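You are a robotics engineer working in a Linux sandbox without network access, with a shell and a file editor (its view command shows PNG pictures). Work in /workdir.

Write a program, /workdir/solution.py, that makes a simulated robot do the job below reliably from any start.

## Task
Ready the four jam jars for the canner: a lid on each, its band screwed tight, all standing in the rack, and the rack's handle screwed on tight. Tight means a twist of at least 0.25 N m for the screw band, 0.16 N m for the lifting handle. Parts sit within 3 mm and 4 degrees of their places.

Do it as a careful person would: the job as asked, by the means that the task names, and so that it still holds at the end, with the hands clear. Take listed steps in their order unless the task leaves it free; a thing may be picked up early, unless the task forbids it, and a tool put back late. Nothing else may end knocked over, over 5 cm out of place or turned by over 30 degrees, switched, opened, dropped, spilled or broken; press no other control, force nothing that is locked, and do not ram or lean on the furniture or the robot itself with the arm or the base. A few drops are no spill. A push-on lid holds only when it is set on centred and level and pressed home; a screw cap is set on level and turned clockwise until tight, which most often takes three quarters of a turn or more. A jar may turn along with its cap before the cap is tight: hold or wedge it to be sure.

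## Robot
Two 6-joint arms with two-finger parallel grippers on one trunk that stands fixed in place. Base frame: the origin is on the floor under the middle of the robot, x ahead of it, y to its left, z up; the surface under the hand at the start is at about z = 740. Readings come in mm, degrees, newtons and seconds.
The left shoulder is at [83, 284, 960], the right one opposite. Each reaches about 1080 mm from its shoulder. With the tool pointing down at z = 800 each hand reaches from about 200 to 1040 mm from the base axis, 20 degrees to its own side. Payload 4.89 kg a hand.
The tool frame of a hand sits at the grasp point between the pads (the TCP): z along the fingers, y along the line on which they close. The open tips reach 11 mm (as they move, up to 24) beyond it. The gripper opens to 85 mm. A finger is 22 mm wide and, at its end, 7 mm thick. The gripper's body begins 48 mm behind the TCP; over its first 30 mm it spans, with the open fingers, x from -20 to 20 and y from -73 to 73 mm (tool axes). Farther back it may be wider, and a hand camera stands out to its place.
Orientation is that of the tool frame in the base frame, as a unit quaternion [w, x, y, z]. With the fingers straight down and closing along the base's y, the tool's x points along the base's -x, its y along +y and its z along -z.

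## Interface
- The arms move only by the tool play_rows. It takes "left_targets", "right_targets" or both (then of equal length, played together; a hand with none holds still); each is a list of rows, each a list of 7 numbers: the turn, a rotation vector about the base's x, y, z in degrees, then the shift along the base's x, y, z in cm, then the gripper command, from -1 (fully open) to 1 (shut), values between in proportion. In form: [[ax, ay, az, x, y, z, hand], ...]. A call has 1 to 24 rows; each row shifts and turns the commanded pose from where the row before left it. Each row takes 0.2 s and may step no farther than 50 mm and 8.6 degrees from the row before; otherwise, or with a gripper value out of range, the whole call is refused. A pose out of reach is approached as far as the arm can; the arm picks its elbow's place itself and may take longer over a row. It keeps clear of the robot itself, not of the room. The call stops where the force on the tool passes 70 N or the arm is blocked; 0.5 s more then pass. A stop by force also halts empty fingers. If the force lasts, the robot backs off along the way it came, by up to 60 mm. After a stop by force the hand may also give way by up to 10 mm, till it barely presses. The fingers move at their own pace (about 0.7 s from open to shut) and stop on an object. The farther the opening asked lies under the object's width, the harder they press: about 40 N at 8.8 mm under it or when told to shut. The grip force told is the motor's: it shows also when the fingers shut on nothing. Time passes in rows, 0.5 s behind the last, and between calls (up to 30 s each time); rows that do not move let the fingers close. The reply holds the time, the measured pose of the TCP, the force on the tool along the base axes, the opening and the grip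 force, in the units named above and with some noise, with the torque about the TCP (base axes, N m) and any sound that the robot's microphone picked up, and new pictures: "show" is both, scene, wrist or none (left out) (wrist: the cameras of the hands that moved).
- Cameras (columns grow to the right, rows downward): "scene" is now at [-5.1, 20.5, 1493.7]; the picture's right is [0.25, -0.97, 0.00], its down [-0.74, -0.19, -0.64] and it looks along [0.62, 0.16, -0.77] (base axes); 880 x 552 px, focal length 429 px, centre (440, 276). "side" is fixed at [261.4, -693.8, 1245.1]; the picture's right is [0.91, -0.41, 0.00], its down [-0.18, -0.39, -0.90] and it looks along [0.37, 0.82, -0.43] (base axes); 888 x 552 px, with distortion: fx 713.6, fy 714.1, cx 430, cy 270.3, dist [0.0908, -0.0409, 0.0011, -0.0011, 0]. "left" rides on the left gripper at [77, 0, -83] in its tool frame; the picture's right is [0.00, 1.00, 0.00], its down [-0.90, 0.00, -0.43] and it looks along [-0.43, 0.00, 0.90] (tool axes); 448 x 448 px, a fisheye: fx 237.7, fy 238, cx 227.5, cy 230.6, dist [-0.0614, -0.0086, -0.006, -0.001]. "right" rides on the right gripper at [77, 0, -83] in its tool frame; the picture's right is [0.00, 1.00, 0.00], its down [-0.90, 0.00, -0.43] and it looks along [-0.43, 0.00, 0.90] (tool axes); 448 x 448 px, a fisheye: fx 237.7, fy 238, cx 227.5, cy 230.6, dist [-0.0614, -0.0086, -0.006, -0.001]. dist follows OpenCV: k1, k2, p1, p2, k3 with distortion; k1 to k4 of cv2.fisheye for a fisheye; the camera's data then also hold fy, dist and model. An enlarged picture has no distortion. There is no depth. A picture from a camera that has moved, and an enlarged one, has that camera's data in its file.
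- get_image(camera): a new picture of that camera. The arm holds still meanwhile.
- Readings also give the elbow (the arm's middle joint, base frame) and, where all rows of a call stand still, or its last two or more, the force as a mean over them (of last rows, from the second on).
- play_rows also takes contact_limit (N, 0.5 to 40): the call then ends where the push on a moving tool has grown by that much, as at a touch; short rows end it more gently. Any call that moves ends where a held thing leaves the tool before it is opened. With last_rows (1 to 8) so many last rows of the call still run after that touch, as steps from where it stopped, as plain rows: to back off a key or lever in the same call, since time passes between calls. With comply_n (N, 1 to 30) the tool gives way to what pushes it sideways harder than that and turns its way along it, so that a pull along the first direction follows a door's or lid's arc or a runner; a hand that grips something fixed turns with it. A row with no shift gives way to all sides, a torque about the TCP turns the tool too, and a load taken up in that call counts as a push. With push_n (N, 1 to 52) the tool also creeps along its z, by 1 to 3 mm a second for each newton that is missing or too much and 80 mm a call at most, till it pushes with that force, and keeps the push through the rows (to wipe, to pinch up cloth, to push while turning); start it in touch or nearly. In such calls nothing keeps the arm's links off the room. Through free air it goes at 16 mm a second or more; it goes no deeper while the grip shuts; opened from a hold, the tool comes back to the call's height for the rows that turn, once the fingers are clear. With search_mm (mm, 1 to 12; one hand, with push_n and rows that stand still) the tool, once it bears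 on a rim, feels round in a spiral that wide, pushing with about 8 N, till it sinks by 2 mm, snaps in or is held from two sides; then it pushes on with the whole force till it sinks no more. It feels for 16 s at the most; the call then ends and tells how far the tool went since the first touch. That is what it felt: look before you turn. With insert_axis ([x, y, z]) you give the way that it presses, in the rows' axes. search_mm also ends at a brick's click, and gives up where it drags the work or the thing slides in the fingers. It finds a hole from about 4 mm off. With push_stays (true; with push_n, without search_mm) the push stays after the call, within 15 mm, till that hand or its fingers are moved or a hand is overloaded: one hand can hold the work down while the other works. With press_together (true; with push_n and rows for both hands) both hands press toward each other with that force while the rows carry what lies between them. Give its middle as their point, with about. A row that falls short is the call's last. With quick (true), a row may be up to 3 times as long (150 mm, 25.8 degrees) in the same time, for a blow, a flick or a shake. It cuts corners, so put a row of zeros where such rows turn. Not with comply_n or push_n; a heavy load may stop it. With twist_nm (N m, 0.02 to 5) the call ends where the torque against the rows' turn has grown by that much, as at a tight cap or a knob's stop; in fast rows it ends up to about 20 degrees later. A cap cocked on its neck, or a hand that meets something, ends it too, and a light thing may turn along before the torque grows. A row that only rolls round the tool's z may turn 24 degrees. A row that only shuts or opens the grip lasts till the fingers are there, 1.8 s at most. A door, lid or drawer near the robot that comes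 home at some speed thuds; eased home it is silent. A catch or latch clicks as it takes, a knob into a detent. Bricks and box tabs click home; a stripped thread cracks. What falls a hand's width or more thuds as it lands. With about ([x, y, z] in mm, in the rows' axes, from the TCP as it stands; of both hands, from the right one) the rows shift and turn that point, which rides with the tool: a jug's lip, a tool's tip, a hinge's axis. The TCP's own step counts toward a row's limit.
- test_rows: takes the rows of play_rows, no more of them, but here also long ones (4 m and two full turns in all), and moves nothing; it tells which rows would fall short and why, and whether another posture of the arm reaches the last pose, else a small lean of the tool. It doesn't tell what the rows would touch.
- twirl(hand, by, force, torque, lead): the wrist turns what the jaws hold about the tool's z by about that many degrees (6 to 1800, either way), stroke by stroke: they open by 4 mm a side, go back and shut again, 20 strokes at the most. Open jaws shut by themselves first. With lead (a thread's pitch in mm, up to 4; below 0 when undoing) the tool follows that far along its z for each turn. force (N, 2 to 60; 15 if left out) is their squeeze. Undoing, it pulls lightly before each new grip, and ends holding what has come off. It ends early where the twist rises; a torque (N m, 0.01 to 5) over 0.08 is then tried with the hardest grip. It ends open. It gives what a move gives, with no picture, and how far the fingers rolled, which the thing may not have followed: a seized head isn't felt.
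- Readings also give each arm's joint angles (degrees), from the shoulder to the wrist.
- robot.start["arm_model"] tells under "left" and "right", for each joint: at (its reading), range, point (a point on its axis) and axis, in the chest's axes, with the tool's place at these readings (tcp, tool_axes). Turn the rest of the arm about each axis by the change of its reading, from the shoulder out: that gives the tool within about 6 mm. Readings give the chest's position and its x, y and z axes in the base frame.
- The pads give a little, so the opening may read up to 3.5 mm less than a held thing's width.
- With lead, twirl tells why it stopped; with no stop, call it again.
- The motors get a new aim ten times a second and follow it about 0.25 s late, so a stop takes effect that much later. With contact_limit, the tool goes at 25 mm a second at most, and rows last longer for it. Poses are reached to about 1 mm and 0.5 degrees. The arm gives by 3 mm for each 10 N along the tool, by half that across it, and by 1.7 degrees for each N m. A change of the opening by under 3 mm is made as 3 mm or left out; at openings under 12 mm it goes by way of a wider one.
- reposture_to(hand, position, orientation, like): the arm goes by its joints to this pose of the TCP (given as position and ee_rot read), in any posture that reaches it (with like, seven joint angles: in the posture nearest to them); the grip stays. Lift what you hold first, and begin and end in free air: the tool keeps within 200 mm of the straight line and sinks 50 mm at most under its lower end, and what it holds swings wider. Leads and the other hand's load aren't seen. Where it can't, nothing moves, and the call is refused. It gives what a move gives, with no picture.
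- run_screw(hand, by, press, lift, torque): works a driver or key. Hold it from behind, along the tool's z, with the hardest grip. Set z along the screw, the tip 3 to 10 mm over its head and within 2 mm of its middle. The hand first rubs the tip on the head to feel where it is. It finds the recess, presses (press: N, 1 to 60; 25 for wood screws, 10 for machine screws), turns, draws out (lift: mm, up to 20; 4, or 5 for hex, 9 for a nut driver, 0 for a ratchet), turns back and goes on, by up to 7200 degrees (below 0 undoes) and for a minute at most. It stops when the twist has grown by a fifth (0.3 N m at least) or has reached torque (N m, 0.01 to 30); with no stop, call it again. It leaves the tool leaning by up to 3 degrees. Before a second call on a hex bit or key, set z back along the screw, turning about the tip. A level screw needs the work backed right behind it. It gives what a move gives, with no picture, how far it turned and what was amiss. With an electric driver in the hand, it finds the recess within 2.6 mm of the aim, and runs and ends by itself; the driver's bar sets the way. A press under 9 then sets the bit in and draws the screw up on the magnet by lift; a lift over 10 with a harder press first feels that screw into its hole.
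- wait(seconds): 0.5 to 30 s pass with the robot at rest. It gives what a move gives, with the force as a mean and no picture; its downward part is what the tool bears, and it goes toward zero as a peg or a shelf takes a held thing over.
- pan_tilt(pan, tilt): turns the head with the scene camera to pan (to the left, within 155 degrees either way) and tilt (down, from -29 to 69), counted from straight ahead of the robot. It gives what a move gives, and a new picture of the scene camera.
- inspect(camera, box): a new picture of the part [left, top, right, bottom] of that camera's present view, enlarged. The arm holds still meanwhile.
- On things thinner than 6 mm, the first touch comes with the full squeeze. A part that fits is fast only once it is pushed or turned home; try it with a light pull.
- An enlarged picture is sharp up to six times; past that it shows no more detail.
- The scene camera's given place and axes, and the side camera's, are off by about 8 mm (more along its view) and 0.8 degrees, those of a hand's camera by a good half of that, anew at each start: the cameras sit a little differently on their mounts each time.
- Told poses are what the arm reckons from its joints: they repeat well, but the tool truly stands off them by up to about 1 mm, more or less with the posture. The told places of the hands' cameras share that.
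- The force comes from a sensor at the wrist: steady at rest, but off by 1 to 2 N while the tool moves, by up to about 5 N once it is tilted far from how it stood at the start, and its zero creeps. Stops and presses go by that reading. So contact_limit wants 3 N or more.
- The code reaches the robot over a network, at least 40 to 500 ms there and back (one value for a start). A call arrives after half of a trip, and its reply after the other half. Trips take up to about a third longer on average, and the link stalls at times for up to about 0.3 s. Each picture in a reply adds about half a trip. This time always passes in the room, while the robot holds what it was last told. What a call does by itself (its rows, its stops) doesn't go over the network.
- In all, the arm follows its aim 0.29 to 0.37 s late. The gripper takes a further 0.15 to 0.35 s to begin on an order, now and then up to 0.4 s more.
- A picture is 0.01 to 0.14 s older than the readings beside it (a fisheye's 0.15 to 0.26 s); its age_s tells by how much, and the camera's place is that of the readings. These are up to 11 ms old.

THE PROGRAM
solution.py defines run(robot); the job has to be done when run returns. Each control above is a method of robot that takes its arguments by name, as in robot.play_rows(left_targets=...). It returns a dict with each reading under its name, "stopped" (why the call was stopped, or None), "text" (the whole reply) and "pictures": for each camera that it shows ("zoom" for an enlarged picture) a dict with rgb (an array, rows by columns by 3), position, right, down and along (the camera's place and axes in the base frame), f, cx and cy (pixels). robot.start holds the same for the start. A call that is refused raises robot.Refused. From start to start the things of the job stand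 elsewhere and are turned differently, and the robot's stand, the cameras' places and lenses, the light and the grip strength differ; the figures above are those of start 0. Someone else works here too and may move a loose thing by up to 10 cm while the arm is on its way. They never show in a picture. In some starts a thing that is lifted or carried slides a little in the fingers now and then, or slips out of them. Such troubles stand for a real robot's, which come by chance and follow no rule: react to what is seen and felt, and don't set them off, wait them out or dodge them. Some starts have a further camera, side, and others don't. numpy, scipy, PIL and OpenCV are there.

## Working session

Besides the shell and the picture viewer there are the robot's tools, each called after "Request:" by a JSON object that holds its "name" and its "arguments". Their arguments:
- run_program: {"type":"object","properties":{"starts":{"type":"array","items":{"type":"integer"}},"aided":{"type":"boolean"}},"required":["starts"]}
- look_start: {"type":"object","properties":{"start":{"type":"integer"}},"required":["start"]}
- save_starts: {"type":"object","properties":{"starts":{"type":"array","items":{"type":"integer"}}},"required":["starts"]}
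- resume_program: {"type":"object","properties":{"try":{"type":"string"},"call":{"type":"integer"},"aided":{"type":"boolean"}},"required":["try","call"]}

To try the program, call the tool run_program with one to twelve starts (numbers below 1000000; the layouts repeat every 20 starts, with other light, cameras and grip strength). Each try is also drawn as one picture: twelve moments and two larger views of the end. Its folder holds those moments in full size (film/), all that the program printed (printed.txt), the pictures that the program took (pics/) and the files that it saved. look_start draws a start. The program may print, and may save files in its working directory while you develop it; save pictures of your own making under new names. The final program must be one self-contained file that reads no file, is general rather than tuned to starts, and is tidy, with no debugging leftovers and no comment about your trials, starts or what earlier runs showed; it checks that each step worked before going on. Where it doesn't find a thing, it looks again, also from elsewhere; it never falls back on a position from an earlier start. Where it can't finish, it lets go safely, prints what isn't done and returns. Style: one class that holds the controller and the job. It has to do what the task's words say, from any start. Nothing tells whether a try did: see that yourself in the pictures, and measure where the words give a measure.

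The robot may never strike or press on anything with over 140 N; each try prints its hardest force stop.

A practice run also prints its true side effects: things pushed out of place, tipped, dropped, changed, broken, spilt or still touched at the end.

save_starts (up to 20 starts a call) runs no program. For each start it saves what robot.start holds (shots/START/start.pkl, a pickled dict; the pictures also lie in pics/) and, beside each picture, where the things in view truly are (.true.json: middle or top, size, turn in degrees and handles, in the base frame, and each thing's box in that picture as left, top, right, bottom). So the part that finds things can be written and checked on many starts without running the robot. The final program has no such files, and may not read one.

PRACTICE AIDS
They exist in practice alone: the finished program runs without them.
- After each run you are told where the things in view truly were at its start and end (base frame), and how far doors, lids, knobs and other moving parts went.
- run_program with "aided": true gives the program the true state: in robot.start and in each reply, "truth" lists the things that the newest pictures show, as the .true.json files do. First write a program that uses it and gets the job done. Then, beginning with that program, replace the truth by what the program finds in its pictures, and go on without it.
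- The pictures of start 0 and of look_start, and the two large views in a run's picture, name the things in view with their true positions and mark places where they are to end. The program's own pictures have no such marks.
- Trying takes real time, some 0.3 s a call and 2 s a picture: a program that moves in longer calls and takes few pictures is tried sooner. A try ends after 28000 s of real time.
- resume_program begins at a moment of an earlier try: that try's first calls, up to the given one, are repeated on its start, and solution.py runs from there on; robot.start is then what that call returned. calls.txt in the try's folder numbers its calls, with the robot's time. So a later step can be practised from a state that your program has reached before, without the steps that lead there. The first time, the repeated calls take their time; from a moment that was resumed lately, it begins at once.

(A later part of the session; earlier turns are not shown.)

Request:
{"name": "run_program", "arguments": {"starts": [101,102,105,106,107,109,110,111,112,117,118,123], "aided": true}}

```text
start 101: the program ran to its end; ended at 101 s after 58 calls; force stops 0; side effects: none; picture: runs/010_start101/film.png
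truly, at the start (base frame, mm): canning rack middle [550.0, 107.0, 756.0], turned 87.0 degrees; jam jar middle [622.0, 441.0, 790.0], turned -130.0 degrees; jar lid middle [444.0, -165.0, 766.0], turned -83.0 degrees; jam jar middle [439.0, 435.0, 786.0], turned 131.0 degrees; jar lid middle [455.0, -254.0, 766.0], turned -83.0 degrees; jam jar middle [630.0, 542.0, 790.0], turned 174.0 degrees; jar lid middle [533.0, -154.0, 766.0], turned -83.0 degrees; jam jar middle [718.0, 292.0, 790.0], turned 95.0 degrees; jar lid middle [544.0, -243.0, 766.0], turned -83.0 degrees; screw band middle [619.0, 253.0, 758.0], turned -145.0 degrees; screw band middle [707.0, 530.0, 758.0], turned -81.0 degrees; screw band middle [656.0, -170.0, 758.0], turned -36.0 degrees; screw band middle [593.0, -376.0, 758.0], turned 132.0 degrees; lifting handle middle [493.0, -40.0, 801.0], turned -179.0 degrees; jar board middle [622.0, 405.0, 744.0], turned -90.0 degrees; lid board middle [544.0, -243.0, 750.0], turned -83.0 degrees
truly, at the end (base frame, mm): canning rack middle [550.0, 107.0, 756.0], turned 87.0 degrees; jam jar middle [622.0, 441.0, 790.0], turned -130.0 degrees; jar lid middle [444.0, -165.0, 766.0], turned -83.0 degrees; jam jar middle [439.0, 435.0, 786.0], turned 131.0 degrees; jar lid middle [455.0, -254.0, 766.0], turned -83.0 degrees; jam jar middle [630.0, 542.0, 790.0], turned 174.0 degrees; jar lid middle [533.0, -154.0, 766.0], turned -83.0 degrees; jam jar middle [718.0, 292.0, 790.0], turned 95.0 degrees; jar lid middle [544.0, -243.0, 766.0], turned -83.0 degrees; screw band middle [619.0, 253.0, 758.0], turned -145.0 degrees; screw band middle [707.0, 530.0, 758.0], turned -81.0 degrees; screw band middle [656.0, -170.0, 758.0], turned -36.0 degrees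; screw band middle [593.0, -376.0, 758.0], turned 132.0 degrees; lifting handle middle [493.0, -40.0, 801.0], turned -179.0 degrees; lid board middle [544.0, -243.0, 750.0], turned -83.0 degrees; jar board middle [622.0, 405.0, 744.0], turned -90.0 degrees

start 102: the program ran to its end; ended at 107 s after 58 calls; force stops 0; side effects: none; picture: runs/010_start102/film.png
truly, at the start (base frame, mm): canning rack middle [598.0, 112.0, 756.0], turned -15.0 degrees; jam jar middle [529.0, 429.0, 790.0], turned -115.0 degrees; jar lid middle [514.0, -141.0, 766.0], turned -78.0 degrees; jam jar middle [693.0, 558.0, 790.0], turned -108.0 degrees; jar lid middle [532.0, -229.0, 766.0], turned -78.0 degrees; jam jar middle [768.0, 554.0, 790.0], turned 179.0 degrees; jar lid middle [602.0, -122.0, 766.0], turned -78.0 degrees; jam jar middle [473.0, 576.0, 788.0], turned -69.0 degrees; jar lid middle [620.0, -210.0, 766.0], turned -78.0 degrees; screw band middle [614.0, 353.0, 758.0], turned 54.0 degrees; screw band middle [698.0, 283.0, 758.0], turned -77.0 degrees; screw band middle [670.0, -113.0, 758.0], turned 105.0 degrees; screw band middle [785.0, -164.0, 756.0], turned 111.0 degrees; lifting handle middle [668.0, -44.0, 810.0], turned -177.0 degrees; lid board middle [620.0, -210.0, 750.0], turned -78.0 degrees; jar board middle [662.0, 448.0, 744.0], turned -93.0 degrees
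truly, at the end (base frame, mm): canning rack middle [598.0, 112.0, 756.0], turned -15.0 degrees; jam jar middle [529.0, 429.0, 790.0], turned -115.0 degrees; jar lid middle [514.0, -141.0, 766.0], turned -78.0 degrees; jam jar middle [693.0, 558.0, 790.0], turned -108.0 degrees; jar lid middle [532.0, -229.0, 766.0], turned -78.0 degrees; jam jar middle [768.0, 554.0, 790.0], turned 179.0 degrees; jar lid middle [602.0, -122.0, 766.0], turned -78.0 degrees; jam jar middle [473.0, 576.0, 788.0], turned -69.0 degrees; jar lid middle [620.0, -210.0, 766.0], turned -78.0 degrees; screw band middle [614.0, 353.0, 758.0], turned 54.0 degrees; screw band middle [698.0, 283.0, 758.0], turned -77.0 degrees; screw band middle [670.0, -113.0, 758.0], turned 105.0 degrees; screw band middle [785.0, -164.0, 756.0], turned 111.0 degrees; lifting handle middle [668.0, -44.0, 810.0], turned -177.0 degrees; jar board middle [662.0, 448.0, 744.0], turned -93.0 degrees; lid board middle [620.0, -210.0, 750.0], turned -78.0 degrees

start 105: the program ran to its end; ended at 109 s after 58 calls; force stops 0; side effects: none; picture: runs/010_start105/film.png
truly, at the start (base frame, mm): canning rack middle [561.0, 129.0, 756.0], turned 85.0 degrees; jam jar middle [491.0, 552.0, 768.0], turned 88.0 degrees; jar lid middle [632.0, -85.0, 766.0], turned -90.0 degrees; jam jar middle [838.0, 454.0, 790.0], turned -23.0 degrees; jar lid middle [632.0, -175.0, 766.0], turned -90.0 degrees; jam jar middle [838.0, 556.0, 790.0], turned -114.0 degrees; jar lid middle [722.0, -85.0, 766.0], turned -90.0 degrees; jam jar middle [787.0, 215.0, 768.0], turned -178.0 degrees; jar lid middle [722.0, -175.0, 766.0], turned -90.0 degrees; screw band middle [704.0, 528.0, 758.0], turned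 0.0 degrees; screw band middle [633.0, 399.0, 758.0], turned 151.0 degrees; screw band middle [574.0, -254.0, 758.0], turned -101.0 degrees; screw band middle [842.0, -130.0, 758.0], turned -97.0 degrees; lifting handle middle [668.0, -419.0, 754.0], turned 176.0 degrees; jar board middle [722.0, 455.0, 744.0], turned -90.0 degrees; lid board middle [722.0, -175.0, 750.0], turned -90.0 degrees
truly, at the end (base frame, mm): canning rack middle [561.0, 129.0, 756.0], turned 85.0 degrees; jam jar middle [491.0, 552.0, 768.0], turned 88.0 degrees; jar lid middle [632.0, -85.0, 766.0], turned -90.0 degrees; jam jar middle [838.0, 454.0, 790.0], turned -23.0 degrees; jar lid middle [632.0, -175.0, 766.0], turned -90.0 degrees; jam jar middle [838.0, 556.0, 790.0], turned -114.0 degrees; jar lid middle [722.0, -85.0, 766.0], turned -90.0 degrees; jam jar middle [787.0, 215.0, 768.0], turned -178.0 degrees; jar lid middle [722.0, -175.0, 766.0], turned -90.0 degrees; screw band middle [704.0, 528.0, 758.0], turned 0.0 degrees; screw band middle [633.0, 399.0, 758.0], turned 151.0 degrees; screw band middle [574.0, -254.0, 758.0], turned -101.0 degrees; screw band middle [842.0, -130.0, 758.0], turned -97.0 degrees; lifting handle middle [668.0, -419.0, 754.0], turned 176.0 degrees; jar board middle [722.0, 455.0, 744.0], turned -90.0 degrees; yellow napkin middle [525.0, -636.0, 757.0], its own corners [[458.0, -554.0, 741.0], [419.0, -671.0, 741.0], [537.0, -721.0, 741.0], [648.0, -607.0, 744.0]], 36% lying open

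start 106: the program ran to its end; ended at 93 s after 58 calls; force stops 0; side effects: none; picture: runs/010_start106/film.png
truly, at the start (base frame, mm): canning rack middle [812.0, 249.0, 756.0], turned 17.0 degrees; jam jar middle [761.0, 410.0, 790.0], turned -170.0 degrees; jar lid middle [782.0, 15.0, 766.0], turned -90.0 degrees; jam jar middle [826.0, 613.0, 790.0], turned 63.0 degrees; jar lid middle [782.0, -75.0, 766.0], turned -90.0 degrees; jam jar middle [796.0, 501.0, 790.0], turned -107.0 degrees; jar lid middle [872.0, 15.0, 766.0], turned -90.0 degrees; jam jar middle [909.0, 571.0, 790.0], turned -107.0 degrees; jar lid middle [872.0, -75.0, 766.0], turned -90.0 degrees; screw band middle [743.0, 716.0, 758.0], turned 86.0 degrees; screw band middle [990.0, 639.0, 758.0], turned -90.0 degrees; screw band middle [982.0, -120.0, 758.0], turned -16.0 degrees; screw band middle [703.0, -7.0, 756.0], turned 62.0 degrees; lifting handle middle [925.0, -221.0, 810.0], turned 56.0 degrees; lid board middle [872.0, -75.0, 750.0], turned -90.0 degrees
truly, at the end (base frame, mm): canning rack middle [812.0, 249.0, 756.0], turned 17.0 degrees; jam jar middle [761.0, 410.0, 790.0], turned -170.0 degrees; jar lid middle [782.0, 15.0, 766.0], turned -90.0 degrees; jam jar middle [826.0, 613.0, 790.0], turned 63.0 degrees; jar lid middle [782.0, -75.0, 766.0], turned -90.0 degrees; jam jar middle [796.0, 501.0, 790.0], turned -107.0 degrees; jar lid middle [872.0, 15.0, 766.0], turned -90.0 degrees; jam jar middle [909.0, 571.0, 790.0], turned -107.0 degrees; jar lid middle [872.0, -75.0, 766.0], turned -90.0 degrees; screw band middle [743.0, 716.0, 758.0], turned 86.0 degrees; screw band middle [990.0, 639.0, 758.0], turned -90.0 degrees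; screw band middle [982.0, -120.0, 758.0], turned -16.0 degrees; screw band middle [703.0, -7.0, 756.0], turned 62.0 degrees; lifting handle middle [925.0, -221.0, 810.0], turned 56.0 degrees; yellow napkin middle [675.0, -536.0, 757.0], its own corners [[608.0, -454.0, 741.0], [569.0, -571.0, 741.0], [687.0, -621.0, 741.0], [798.0, -507.0, 744.0]], 36% lying open

start 107: the program ran to its end; ended at 112 s after 58 calls; force stops 0; side effects: none; picture: runs/010_start107/film.png
truly, at the start (base frame, mm): canning rack middle [737.0, 125.0, 756.0], turned -94.0 degrees; jam jar middle [590.0, 359.0, 786.0], turned 77.0 degrees; jar lid middle [669.0, -91.0, 766.0], turned -88.0 degrees; jam jar middle [792.0, 234.0, 784.0], turned -9.0 degrees; jar lid middle [671.0, -181.0, 766.0], turned -88.0 degrees; jam jar middle [878.0, 308.0, 790.0], turned 89.0 degrees; jar lid middle [759.0, -88.0, 766.0], turned -88.0 degrees; jam jar middle [802.0, 391.0, 790.0], turned -80.0 degrees; jar lid middle [761.0, -178.0, 766.0], turned -88.0 degrees; screw band middle [682.0, 486.0, 758.0], turned 33.0 degrees; screw band middle [768.0, 573.0, 758.0], turned -179.0 degrees; screw band middle [880.0, -82.0, 758.0], turned -72.0 degrees; screw band middle [647.0, -347.0, 758.0], turned -128.0 degrees; lifting handle middle [703.0, 44.0, 782.0], turned 53.0 degrees; lid board middle [761.0, -178.0, 750.0], turned -88.0 degrees; jar board middle [772.0, 455.0, 744.0], turned -90.0 degrees
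truly, at the end (base frame, mm): canning rack middle [737.0, 125.0, 756.0], turned -94.0 degrees; jam jar middle [590.0, 359.0, 786.0], turned 77.0 degrees; jar lid middle [669.0, -91.0, 766.0], turned -88.0 degrees; jam jar middle [792.0, 234.0, 784.0], turned -9.0 degrees; jar lid middle [671.0, -181.0, 766.0], turned -88.0 degrees; jam jar middle [878.0, 308.0, 790.0], turned 89.0 degrees; jar lid middle [759.0, -88.0, 766.0], turned -88.0 degrees; jam jar middle [802.0, 391.0, 790.0], turned -80.0 degrees; jar lid middle [761.0, -178.0, 766.0], turned -88.0 degrees; screw band middle [682.0, 486.0, 758.0], turned 33.0 degrees; screw band middle [768.0, 573.0, 758.0], turned -179.0 degrees; screw band middle [880.0, -82.0, 758.0], turned -72.0 degrees; screw band middle [647.0, -347.0, 758.0], turned -128.0 degrees; lifting handle middle [703.0, 44.0, 782.0], turned 53.0 degrees; yellow napkin middle [575.0, -636.0, 757.0], its own corners [[508.0, -554.0, 741.0], [469.0, -671.0, 741.0], [587.0, -721.0, 741.0], [698.0, -607.0, 744.0]], 36% lying open

start 109: the program ran to its end; ended at 99 s after 58 calls; force stops 0; side effects: none; picture: runs/010_start109/film.png
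truly, at the start (base frame, mm): canning rack middle [549.0, 187.0, 756.0], turned -72.0 degrees; jam jar middle [478.0, 365.0, 790.0], turned -115.0 degrees; jar lid middle [474.0, -76.0, 766.0], turned -85.0 degrees; jam jar middle [474.0, 564.0, 790.0], turned -21.0 degrees; jar lid middle [482.0, -165.0, 766.0], turned -85.0 degrees; jam jar middle [689.0, 480.0, 790.0], turned 99.0 degrees; jar lid middle [564.0, -68.0, 766.0], turned -85.0 degrees; jam jar middle [622.0, 336.0, 786.0], turned -18.0 degrees; jar lid middle [572.0, -158.0, 766.0], turned -85.0 degrees; screw band middle [451.0, 682.0, 756.0], turned 63.0 degrees; screw band middle [730.0, 369.0, 758.0], turned 49.0 degrees; screw band middle [624.0, -280.0, 758.0], turned -70.0 degrees; screw band middle [583.0, 27.0, 756.0], turned -80.0 degrees; lifting handle middle [486.0, -268.0, 810.0], turned 106.0 degrees; lid board middle [572.0, -158.0, 750.0], turned -85.0 degrees; jar board middle [610.0, 528.0, 744.0], turned -87.0 degrees
truly, at the end (base frame, mm): canning rack middle [549.0, 187.0, 756.0], turned -72.0 degrees; jam jar middle [478.0, 365.0, 790.0], turned -115.0 degrees; jar lid middle [474.0, -76.0, 766.0], turned -85.0 degrees; jam jar middle [474.0, 564.0, 790.0], turned -21.0 degrees; jar lid middle [482.0, -165.0, 766.0], turned -85.0 degrees; jam jar middle [689.0, 480.0, 790.0], turned 99.0 degrees; jar lid middle [564.0, -68.0, 766.0], turned -85.0 degrees; jam jar middle [622.0, 336.0, 786.0], turned -18.0 degrees; jar lid middle [572.0, -158.0, 766.0], turned -85.0 degrees; screw band middle [451.0, 682.0, 756.0], turned 63.0 degrees; screw band middle [730.0, 369.0, 758.0], turned 49.0 degrees; screw band middle [624.0, -280.0, 758.0], turned -70.0 degrees; screw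 band middle [583.0, 27.0, 756.0], turned -80.0 degrees; lifting handle middle [486.0, -268.0, 810.0], turned 106.0 degrees; jar board middle [610.0, 528.0, 744.0], turned -87.0 degrees; yellow napkin middle [425.0, -586.0, 757.0], its own corners [[358.0, -504.0, 741.0], [319.0, -621.0, 741.0], [437.0, -671.0, 741.0], [548.0, -557.0, 744.0]], 36% lying open

start 110: the program ran to its end; ended at 85 s after 58 calls; force stops 0; side effects: none; picture: runs/010_start110/film.png
truly, at the start (base frame, mm): canning rack middle [441.0, 125.0, 756.0], turned -43.0 degrees; jam jar middle [572.0, 315.0, 790.0], turned -70.0 degrees; jar lid middle [532.0, -135.0, 766.0], turned -90.0 degrees; jam jar middle [726.0, 558.0, 790.0], turned 93.0 degrees; jar lid middle [532.0, -225.0, 766.0], turned -90.0 degrees; jam jar middle [676.0, 387.0, 790.0], turned 52.0 degrees; jar lid middle [622.0, -135.0, 766.0], turned -90.0 degrees; jam jar middle [730.0, 203.0, 768.0], turned 177.0 degrees; jar lid middle [622.0, -225.0, 766.0], turned -90.0 degrees; screw band middle [648.0, 569.0, 758.0], turned -107.0 degrees; screw band middle [453.0, 554.0, 757.0], turned -1.0 degrees; screw band middle [514.0, -396.0, 758.0], turned -175.0 degrees; screw band middle [450.0, -241.0, 756.0], turned -145.0 degrees; lifting handle middle [593.0, -60.0, 810.0], turned 144.0 degrees; jar board middle [619.0, 442.0, 744.0], turned -90.0 degrees; lid board middle [622.0, -225.0, 750.0], turned -90.0 degrees
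truly, at the end (base frame, mm): canning rack middle [441.0, 125.0, 756.0], turned -43.0 degrees; jam jar middle [572.0, 315.0, 790.0], turned -70.0 degrees; jar lid middle [532.0, -135.0, 766.0], turned -90.0 degrees; jam jar middle [726.0, 558.0, 790.0], turned 93.0 degrees; jar lid middle [532.0, -225.0, 766.0], turned -90.0 degrees; jam jar middle [676.0, 387.0, 790.0], turned 52.0 degrees; jar lid middle [622.0, -135.0, 766.0], turned -90.0 degrees; jam jar middle [730.0, 203.0, 768.0], turned 177.0 degrees; jar lid middle [622.0, -225.0, 766.0], turned -90.0 degrees; screw band middle [648.0, 569.0, 758.0], turned -107.0 degrees; screw band middle [453.0, 554.0, 757.0], turned -1.0 degrees; screw band middle [514.0, -396.0, 758.0], turned -175.0 degrees; screw band middle [450.0, -241.0, 756.0], turned -145.0 degrees; lifting handle middle [593.0, -60.0, 810.0], turned 144.0 degrees; lid board middle [622.0, -225.0, 750.0], turned -90.0 degrees; jar board middle [619.0, 442.0, 744.0], turned -90.0 degrees

start 111: the program ran to its end; ended at 95 s after 58 calls; force stops 0; side effects: none; picture: runs/010_start111/film.png
truly, at the start (base frame, mm): canning rack middle [570.0, 98.0, 756.0], turned 91.0 degrees; jam jar middle [540.0, 416.0, 790.0], turned 146.0 degrees; jar lid middle [514.0, -140.0, 766.0], turned -93.0 degrees; jam jar middle [746.0, 235.0, 790.0], turned -111.0 degrees; jar lid middle [510.0, -229.0, 766.0], turned -93.0 degrees; jam jar middle [655.0, 418.0, 790.0], turned -120.0 degrees; jar lid middle [604.0, -144.0, 766.0], turned -93.0 degrees; jam jar middle [393.0, 239.0, 768.0], turned 87.0 degrees; jar lid middle [600.0, -234.0, 766.0], turned -93.0 degrees; screw band middle [464.0, 579.0, 755.0], turned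 83.0 degrees; screw band middle [676.0, 587.0, 756.0], turned 135.0 degrees; screw band middle [461.0, -404.0, 757.0], turned -23.0 degrees; screw band middle [556.0, -303.0, 758.0], turned 13.0 degrees; lifting handle middle [686.0, -356.0, 810.0], turned 50.0 degrees; lid board middle [600.0, -234.0, 750.0], turned -93.0 degrees; jar board middle [622.0, 405.0, 744.0], turned -90.0 degrees
truly, at the end (base frame, mm): canning rack middle [570.0, 98.0, 756.0], turned 91.0 degrees; jam jar middle [540.0, 416.0, 790.0], turned 146.0 degrees; jar lid middle [514.0, -140.0, 766.0], turned -93.0 degrees; jam jar middle [746.0, 235.0, 790.0], turned -111.0 degrees; jar lid middle [510.0, -229.0, 766.0], turned -93.0 degrees; jam jar middle [655.0, 418.0, 790.0], turned -120.0 degrees; jar lid middle [604.0, -144.0, 766.0], turned -93.0 degrees; jam jar middle [393.0, 239.0, 768.0], turned 87.0 degrees; jar lid middle [600.0, -234.0, 766.0], turned -93.0 degrees; screw band middle [464.0, 579.0, 755.0], turned 83.0 degrees; screw band middle [676.0, 587.0, 756.0], turned 135.0 degrees; screw band middle [461.0, -404.0, 757.0], turned -23.0 degrees; screw band middle [556.0, -303.0, 758.0], turned 13.0 degrees; lifting handle middle [686.0, -356.0, 810.0], turned 50.0 degrees; lid board middle [600.0, -234.0, 750.0], turned -93.0 degrees; jar board middle [622.0, 405.0, 744.0], turned -90.0 degrees

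start 112: the program ran to its end; ended at 90 s after 58 calls; force stops 0; side effects: none; picture: runs/010_start112/film.png
truly, at the start (base frame, mm): canning rack middle [624.0, 82.0, 756.0], turned -88.0 degrees; jam jar middle [587.0, 639.0, 768.0], turned 177.0 degrees; jar lid middle [504.0, -182.0, 766.0], turned -85.0 degrees; jam jar middle [555.0, 426.0, 790.0], turned -143.0 degrees; jar lid middle [511.0, -272.0, 766.0], turned -85.0 degrees; jam jar middle [548.0, 239.0, 790.0], turned -145.0 degrees; jar lid middle [593.0, -175.0, 766.0], turned -85.0 degrees; jam jar middle [440.0, 547.0, 786.0], turned -27.0 degrees; jar lid middle [601.0, -264.0, 766.0], turned -85.0 degrees; screw band middle [728.0, 368.0, 758.0], turned -125.0 degrees; screw band middle [698.0, 564.0, 758.0], turned -139.0 degrees; screw band middle [559.0, -91.0, 758.0], turned -152.0 degrees; screw band middle [753.0, -309.0, 758.0], turned 68.0 degrees; lifting handle middle [515.0, -366.0, 810.0], turned -131.0 degrees; jar board middle [622.0, 405.0, 744.0], turned -90.0 degrees; lid board middle [601.0, -264.0, 750.0], turned -85.0 degrees
truly, at the end (base frame, mm): canning rack middle [624.0, 82.0, 756.0], turned -88.0 degrees; jam jar middle [587.0, 639.0, 768.0], turned 177.0 degrees; jar lid middle [504.0, -182.0, 766.0], turned -85.0 degrees; jam jar middle [555.0, 426.0, 790.0], turned -143.0 degrees; jar lid middle [511.0, -272.0, 766.0], turned -85.0 degrees; jam jar middle [548.0, 239.0, 790.0], turned -145.0 degrees; jar lid middle [593.0, -175.0, 766.0], turned -85.0 degrees; jam jar middle [440.0, 547.0, 786.0], turned -27.0 degrees; jar lid middle [601.0, -264.0, 766.0], turned -85.0 degrees; screw band middle [728.0, 368.0, 758.0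], turned -125.0 degrees; screw band middle [698.0, 564.0, 758.0], turned -139.0 degrees; screw band middle [559.0, -91.0, 758.0], turned -152.0 degrees; screw band middle [753.0, -309.0, 758.0], turned 68.0 degrees; lifting handle middle [515.0, -366.0, 810.0], turned -131.0 degrees; lid board middle [601.0, -264.0, 750.0], turned -85.0 degrees; jar board middle [622.0, 405.0, 744.0], turned -90.0 degrees

start 117: the program ran to its end; ended at 103 s after 58 calls; force stops 0; side effects: none; picture: runs/010_start117/film.png
truly, at the start (base frame, mm): canning rack middle [654.0, 76.0, 756.0], turned -162.0 degrees; jam jar middle [590.0, 403.0, 790.0], turned -100.0 degrees; jar lid middle [467.0, -147.0, 766.0], turned -89.0 degrees; jam jar middle [753.0, 445.0, 790.0], turned 48.0 degrees; jar lid middle [469.0, -237.0, 766.0], turned -89.0 degrees; jam jar middle [497.0, 570.0, 790.0], turned -148.0 degrees; jar lid middle [557.0, -146.0, 766.0], turned -89.0 degrees; jam jar middle [594.0, 177.0, 781.0], turned 89.0 degrees; jar lid middle [559.0, -236.0, 766.0], turned -89.0 degrees; screw band middle [451.0, 403.0, 756.0], turned -180.0 degrees; screw band middle [625.0, 551.0, 758.0], turned 102.0 degrees; screw band middle [545.0, -379.0, 758.0], turned -76.0 degrees; screw band middle [650.0, -145.0, 758.0], turned 104.0 degrees; lifting handle middle [631.0, -378.0, 810.0], turned -141.0 degrees; lid board middle [559.0, -236.0, 750.0], turned -89.0 degrees; jar board middle [622.0, 405.0, 744.0], turned -90.0 degrees
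truly, at the end (base frame, mm): canning rack middle [654.0, 76.0, 756.0], turned -162.0 degrees; jam jar middle [590.0, 403.0, 790.0], turned -100.0 degrees; jar lid middle [467.0, -147.0, 766.0], turned -89.0 degrees; jam jar middle [753.0, 445.0, 790.0], turned 48.0 degrees; jar lid middle [469.0, -237.0, 766.0], turned -89.0 degrees; jam jar middle [497.0, 570.0, 790.0], turned -148.0 degrees; jar lid middle [557.0, -146.0, 766.0], turned -89.0 degrees; jam jar middle [594.0, 177.0, 781.0], turned 89.0 degrees; jar lid middle [559.0, -236.0, 766.0], turned -89.0 degrees; screw band middle [451.0, 403.0, 756.0], turned -180.0 degrees; screw band middle [625.0, 551.0, 758.0], turned 102.0 degrees; screw band middle [545.0, -379.0, 758.0], turned -76.0 degrees; screw band middle [650.0, -145.0, 758.0], turned 104.0 degrees; lifting handle middle [631.0, -378.0, 810.0], turned -141.0 degrees; lid board middle [559.0, -236.0, 750.0], turned -89.0 degrees; jar board middle [622.0, 405.0, 744.0], turned -90.0 degrees

start 118: the program ran to its end; ended at 96 s after 58 calls; force stops 0; side effects: none; picture: runs/010_start118/film.png
truly, at the start (base frame, mm): canning rack middle [693.0, 152.0, 756.0], turned -92.0 degrees; jam jar middle [835.0, 301.0, 786.0], turned 177.0 degrees; jar lid middle [541.0, -126.0, 766.0], turned -85.0 degrees; jam jar middle [674.0, 519.0, 790.0], turned 81.0 degrees; jar lid middle [548.0, -216.0, 766.0], turned -85.0 degrees; jam jar middle [674.0, 375.0, 790.0], turned -169.0 degrees; jar lid middle [631.0, -119.0, 766.0], turned -85.0 degrees; jam jar middle [842.0, 572.0, 790.0], turned -164.0 degrees; jar lid middle [638.0, -209.0, 766.0], turned -85.0 degrees; screw band middle [559.0, 451.0, 758.0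], turned -167.0 degrees; screw band middle [813.0, 450.0, 758.0], turned 173.0 degrees; screw band middle [704.0, -46.0, 758.0], turned 32.0 degrees; screw band middle [626.0, -334.0, 758.0], turned 11.0 degrees; lifting handle middle [550.0, 6.0, 801.0], turned 10.0 degrees; jar board middle [717.0, 493.0, 744.0], turned -89.0 degrees; lid board middle [638.0, -209.0, 750.0], turned -85.0 degrees
truly, at the end (base frame, mm): canning rack middle [693.0, 152.0, 756.0], turned -92.0 degrees; jam jar middle [835.0, 301.0, 786.0], turned 177.0 degrees; jar lid middle [541.0, -126.0, 766.0], turned -85.0 degrees; jam jar middle [674.0, 519.0, 790.0], turned 81.0 degrees; jar lid middle [548.0, -216.0, 766.0], turned -85.0 degrees; jam jar middle [674.0, 375.0, 790.0], turned -169.0 degrees; jar lid middle [631.0, -119.0, 766.0], turned -85.0 degrees; jam jar middle [842.0, 572.0, 790.0], turned -164.0 degrees; jar lid middle [638.0, -209.0, 766.0], turned -85.0 degrees; screw band middle [559.0, 451.0, 758.0], turned -167.0 degrees; screw band middle [813.0, 450.0, 758.0], turned 173.0 degrees; screw band middle [704.0, -46.0, 758.0], turned 32.0 degrees; screw band middle [626.0, -334.0, 758.0], turned 11.0 degrees; lifting handle middle [550.0, 6.0, 801.0], turned 10.0 degrees; lid board middle [638.0, -209.0, 750.0], turned -85.0 degrees; jar board middle [717.0, 493.0, 744.0], turned -89.0 degrees

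start 123: the program ran to its end; ended at 104 s after 58 calls; force stops 0; side effects: none; picture: runs/010_start123/film.png
truly, at the start (base frame, mm): canning rack middle [568.0, 178.0, 756.0], turned 90.0 degrees; jam jar middle [570.0, 326.0, 790.0], turned -100.0 degrees; jar lid middle [616.0, -40.0, 766.0], turned -87.0 degrees; jam jar middle [824.0, 412.0, 790.0], turned 163.0 degrees; jar lid middle [621.0, -130.0, 766.0], turned -87.0 degrees; jam jar middle [655.0, 336.0, 790.0], turned 124.0 degrees; jar lid middle [706.0, -35.0, 766.0], turned -87.0 degrees; jam jar middle [788.0, 577.0, 790.0], turned 74.0 degrees; jar lid middle [711.0, -125.0, 766.0], turned -87.0 degrees; screw band middle [686.0, 678.0, 756.0], turned 162.0 degrees; screw band middle [572.0, 482.0, 758.0], turned -8.0 degrees; screw band middle [584.0, -234.0, 758.0], turned -171.0 degrees; screw band middle [799.0, -25.0, 758.0], turned 122.0 degrees; lifting handle middle [819.0, -137.0, 810.0], turned 63.0 degrees; jar board middle [693.0, 498.0, 744.0], turned -86.0 degrees; lid board middle [711.0, -125.0, 750.0], turned -87.0 degrees
truly, at the end (base frame, mm): canning rack middle [568.0, 178.0, 756.0], turned 90.0 degrees; jam jar middle [570.0, 326.0, 790.0], turned -100.0 degrees; jar lid middle [616.0, -40.0, 766.0], turned -87.0 degrees; jam jar middle [824.0, 412.0, 790.0], turned 163.0 degrees; jar lid middle [621.0, -130.0, 766.0], turned -87.0 degrees; jam jar middle [655.0, 336.0, 790.0], turned 124.0 degrees; jar lid middle [706.0, -35.0, 766.0], turned -87.0 degrees; jam jar middle [788.0, 577.0, 790.0], turned 74.0 degrees; jar lid middle [711.0, -125.0, 766.0], turned -87.0 degrees; screw band middle [686.0, 678.0, 756.0], turned 162.0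 degrees; screw band middle [572.0, 482.0, 758.0], turned -8.0 degrees; screw band middle [584.0, -234.0, 758.0], turned -171.0 degrees; screw band middle [799.0, -25.0, 758.0], turned 122.0 degrees; lifting handle middle [819.0, -137.0, 810.0], turned 63.0 degrees; yellow napkin middle [525.0, -586.0, 757.0], its own corners [[458.0, -504.0, 741.0], [419.0, -620.0, 741.0], [538.0, -671.0, 741.0], [648.0, -557.0, 744.0]], 36% lying open; jar board middle [693.0, 498.0, 744.0], turned -86.0 degrees
```

```bash
cd /workdir; ls runs/010*/log.pkl | wc -l
```

```text
12
```

```bash
cd /workdir
cat > dev/v2.py <<'E'
import pickle,sys,cv2,numpy as np,glob
ims=[]
for d in sorted(glob.glob('runs/010_*')):
    log=pickle.load(open(d+'/log.pkl','rb'))
    for t,r in log:
        if t=='look' and r['thing']['name']==sys.argv[1]:
            im=cv2.resize(r['pictures']['zoom']['rgb'][:,:,::-1],(int(sys.argv[2]),)*2,interpolation=cv2.INTER_AREA)
            cv2.putText(im,'%s t%d'%(d[-3:],r['thing']['tilt']),(3,14),0,.5,(0,255,0),1); ims.append(im)
n=int(sys.argv[3])
while len(ims)%n: ims.append(0*ims[0])
cv2.imwrite('tmp/a.png',np.vstack([np.hstack(ims[i:i+n]) for i in range(0,len(ims),n)]))
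E
python3 dev/v2.py 'jam jar' 200 8
```

```text
(no output)
```

View /workdir/tmp/a.png

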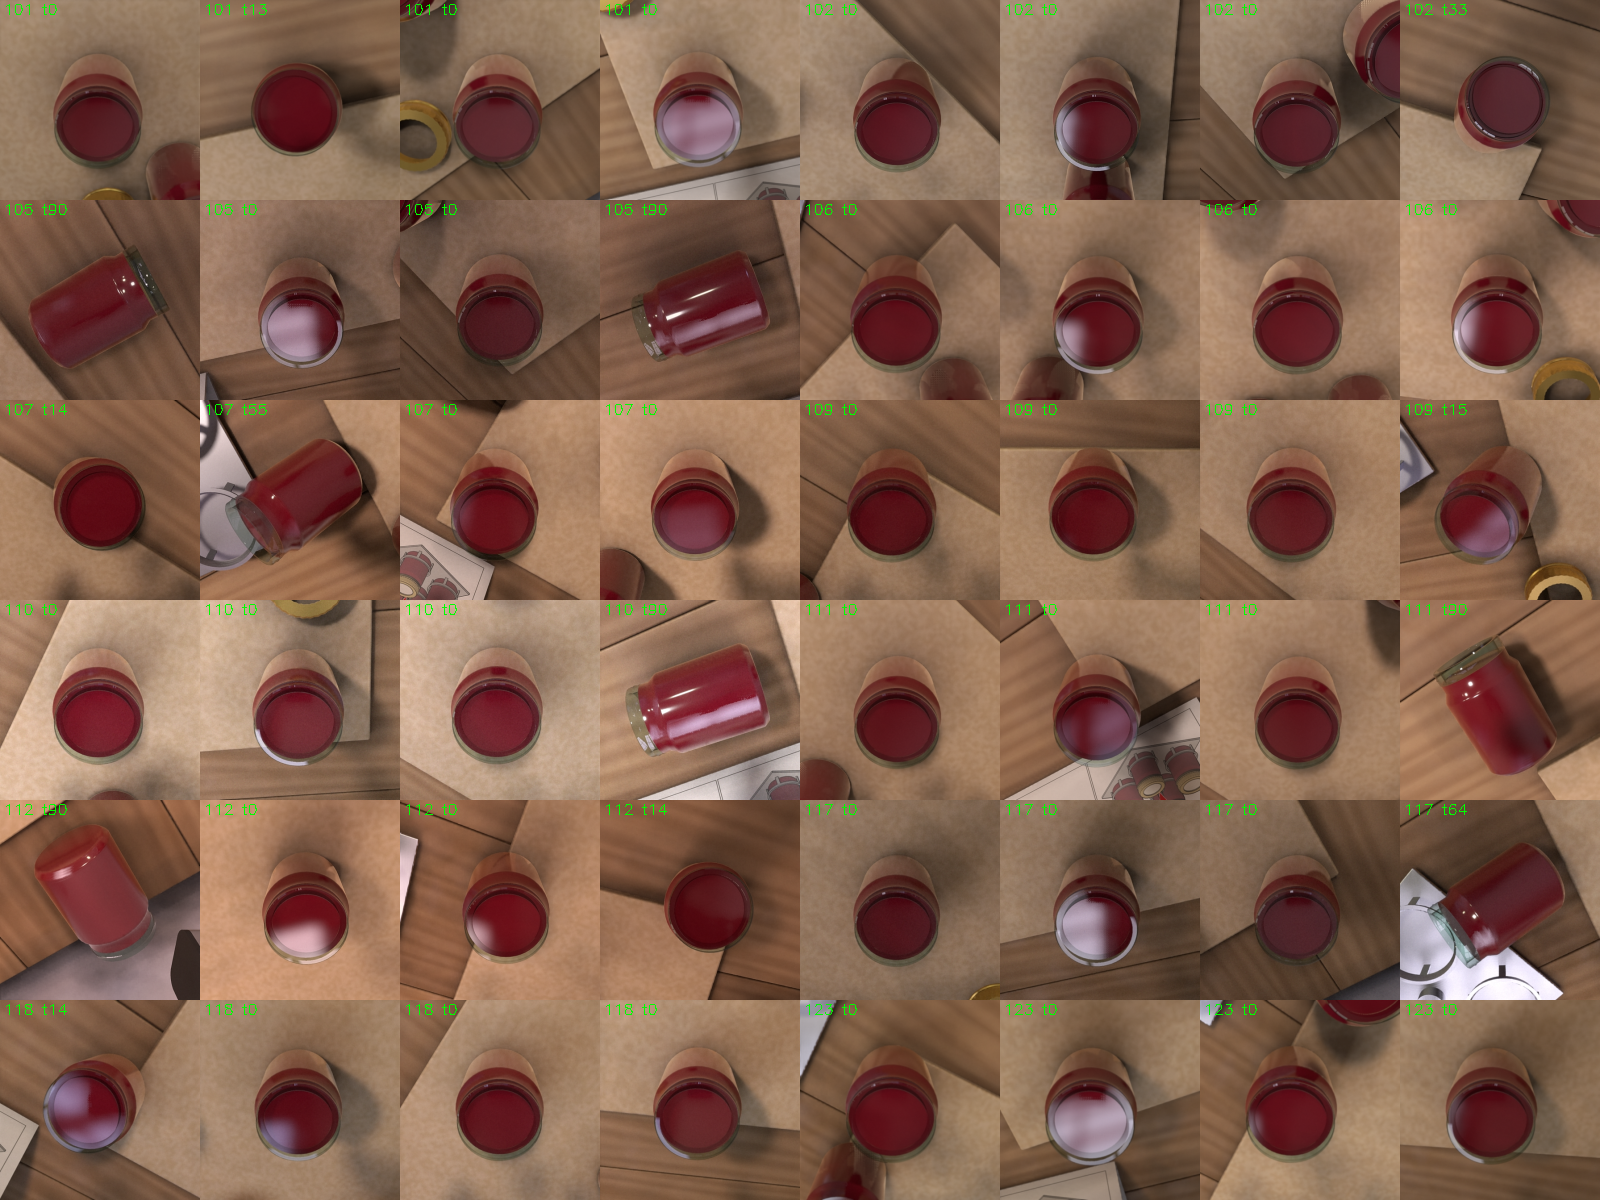

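```bash
cd /workdir
python3 dev/v2.py 'screw band' 130 12; cp tmp/a.png tmp/b1.png; python3 dev/v2.py 'lifting handle' 260 6; cp tmp/a.png tmp/b2.png;  python3 dev/v2.py 'canning rack' 260 6; python3 -c "
import cv2,numpy as np
cv2.imwrite('tmp/a.png',np.vstack([cv2.imread(f) for f in ('tmp/b1.png','tmp/b2.png','tmp/a.png')]))"
```

```text
(no output)
```

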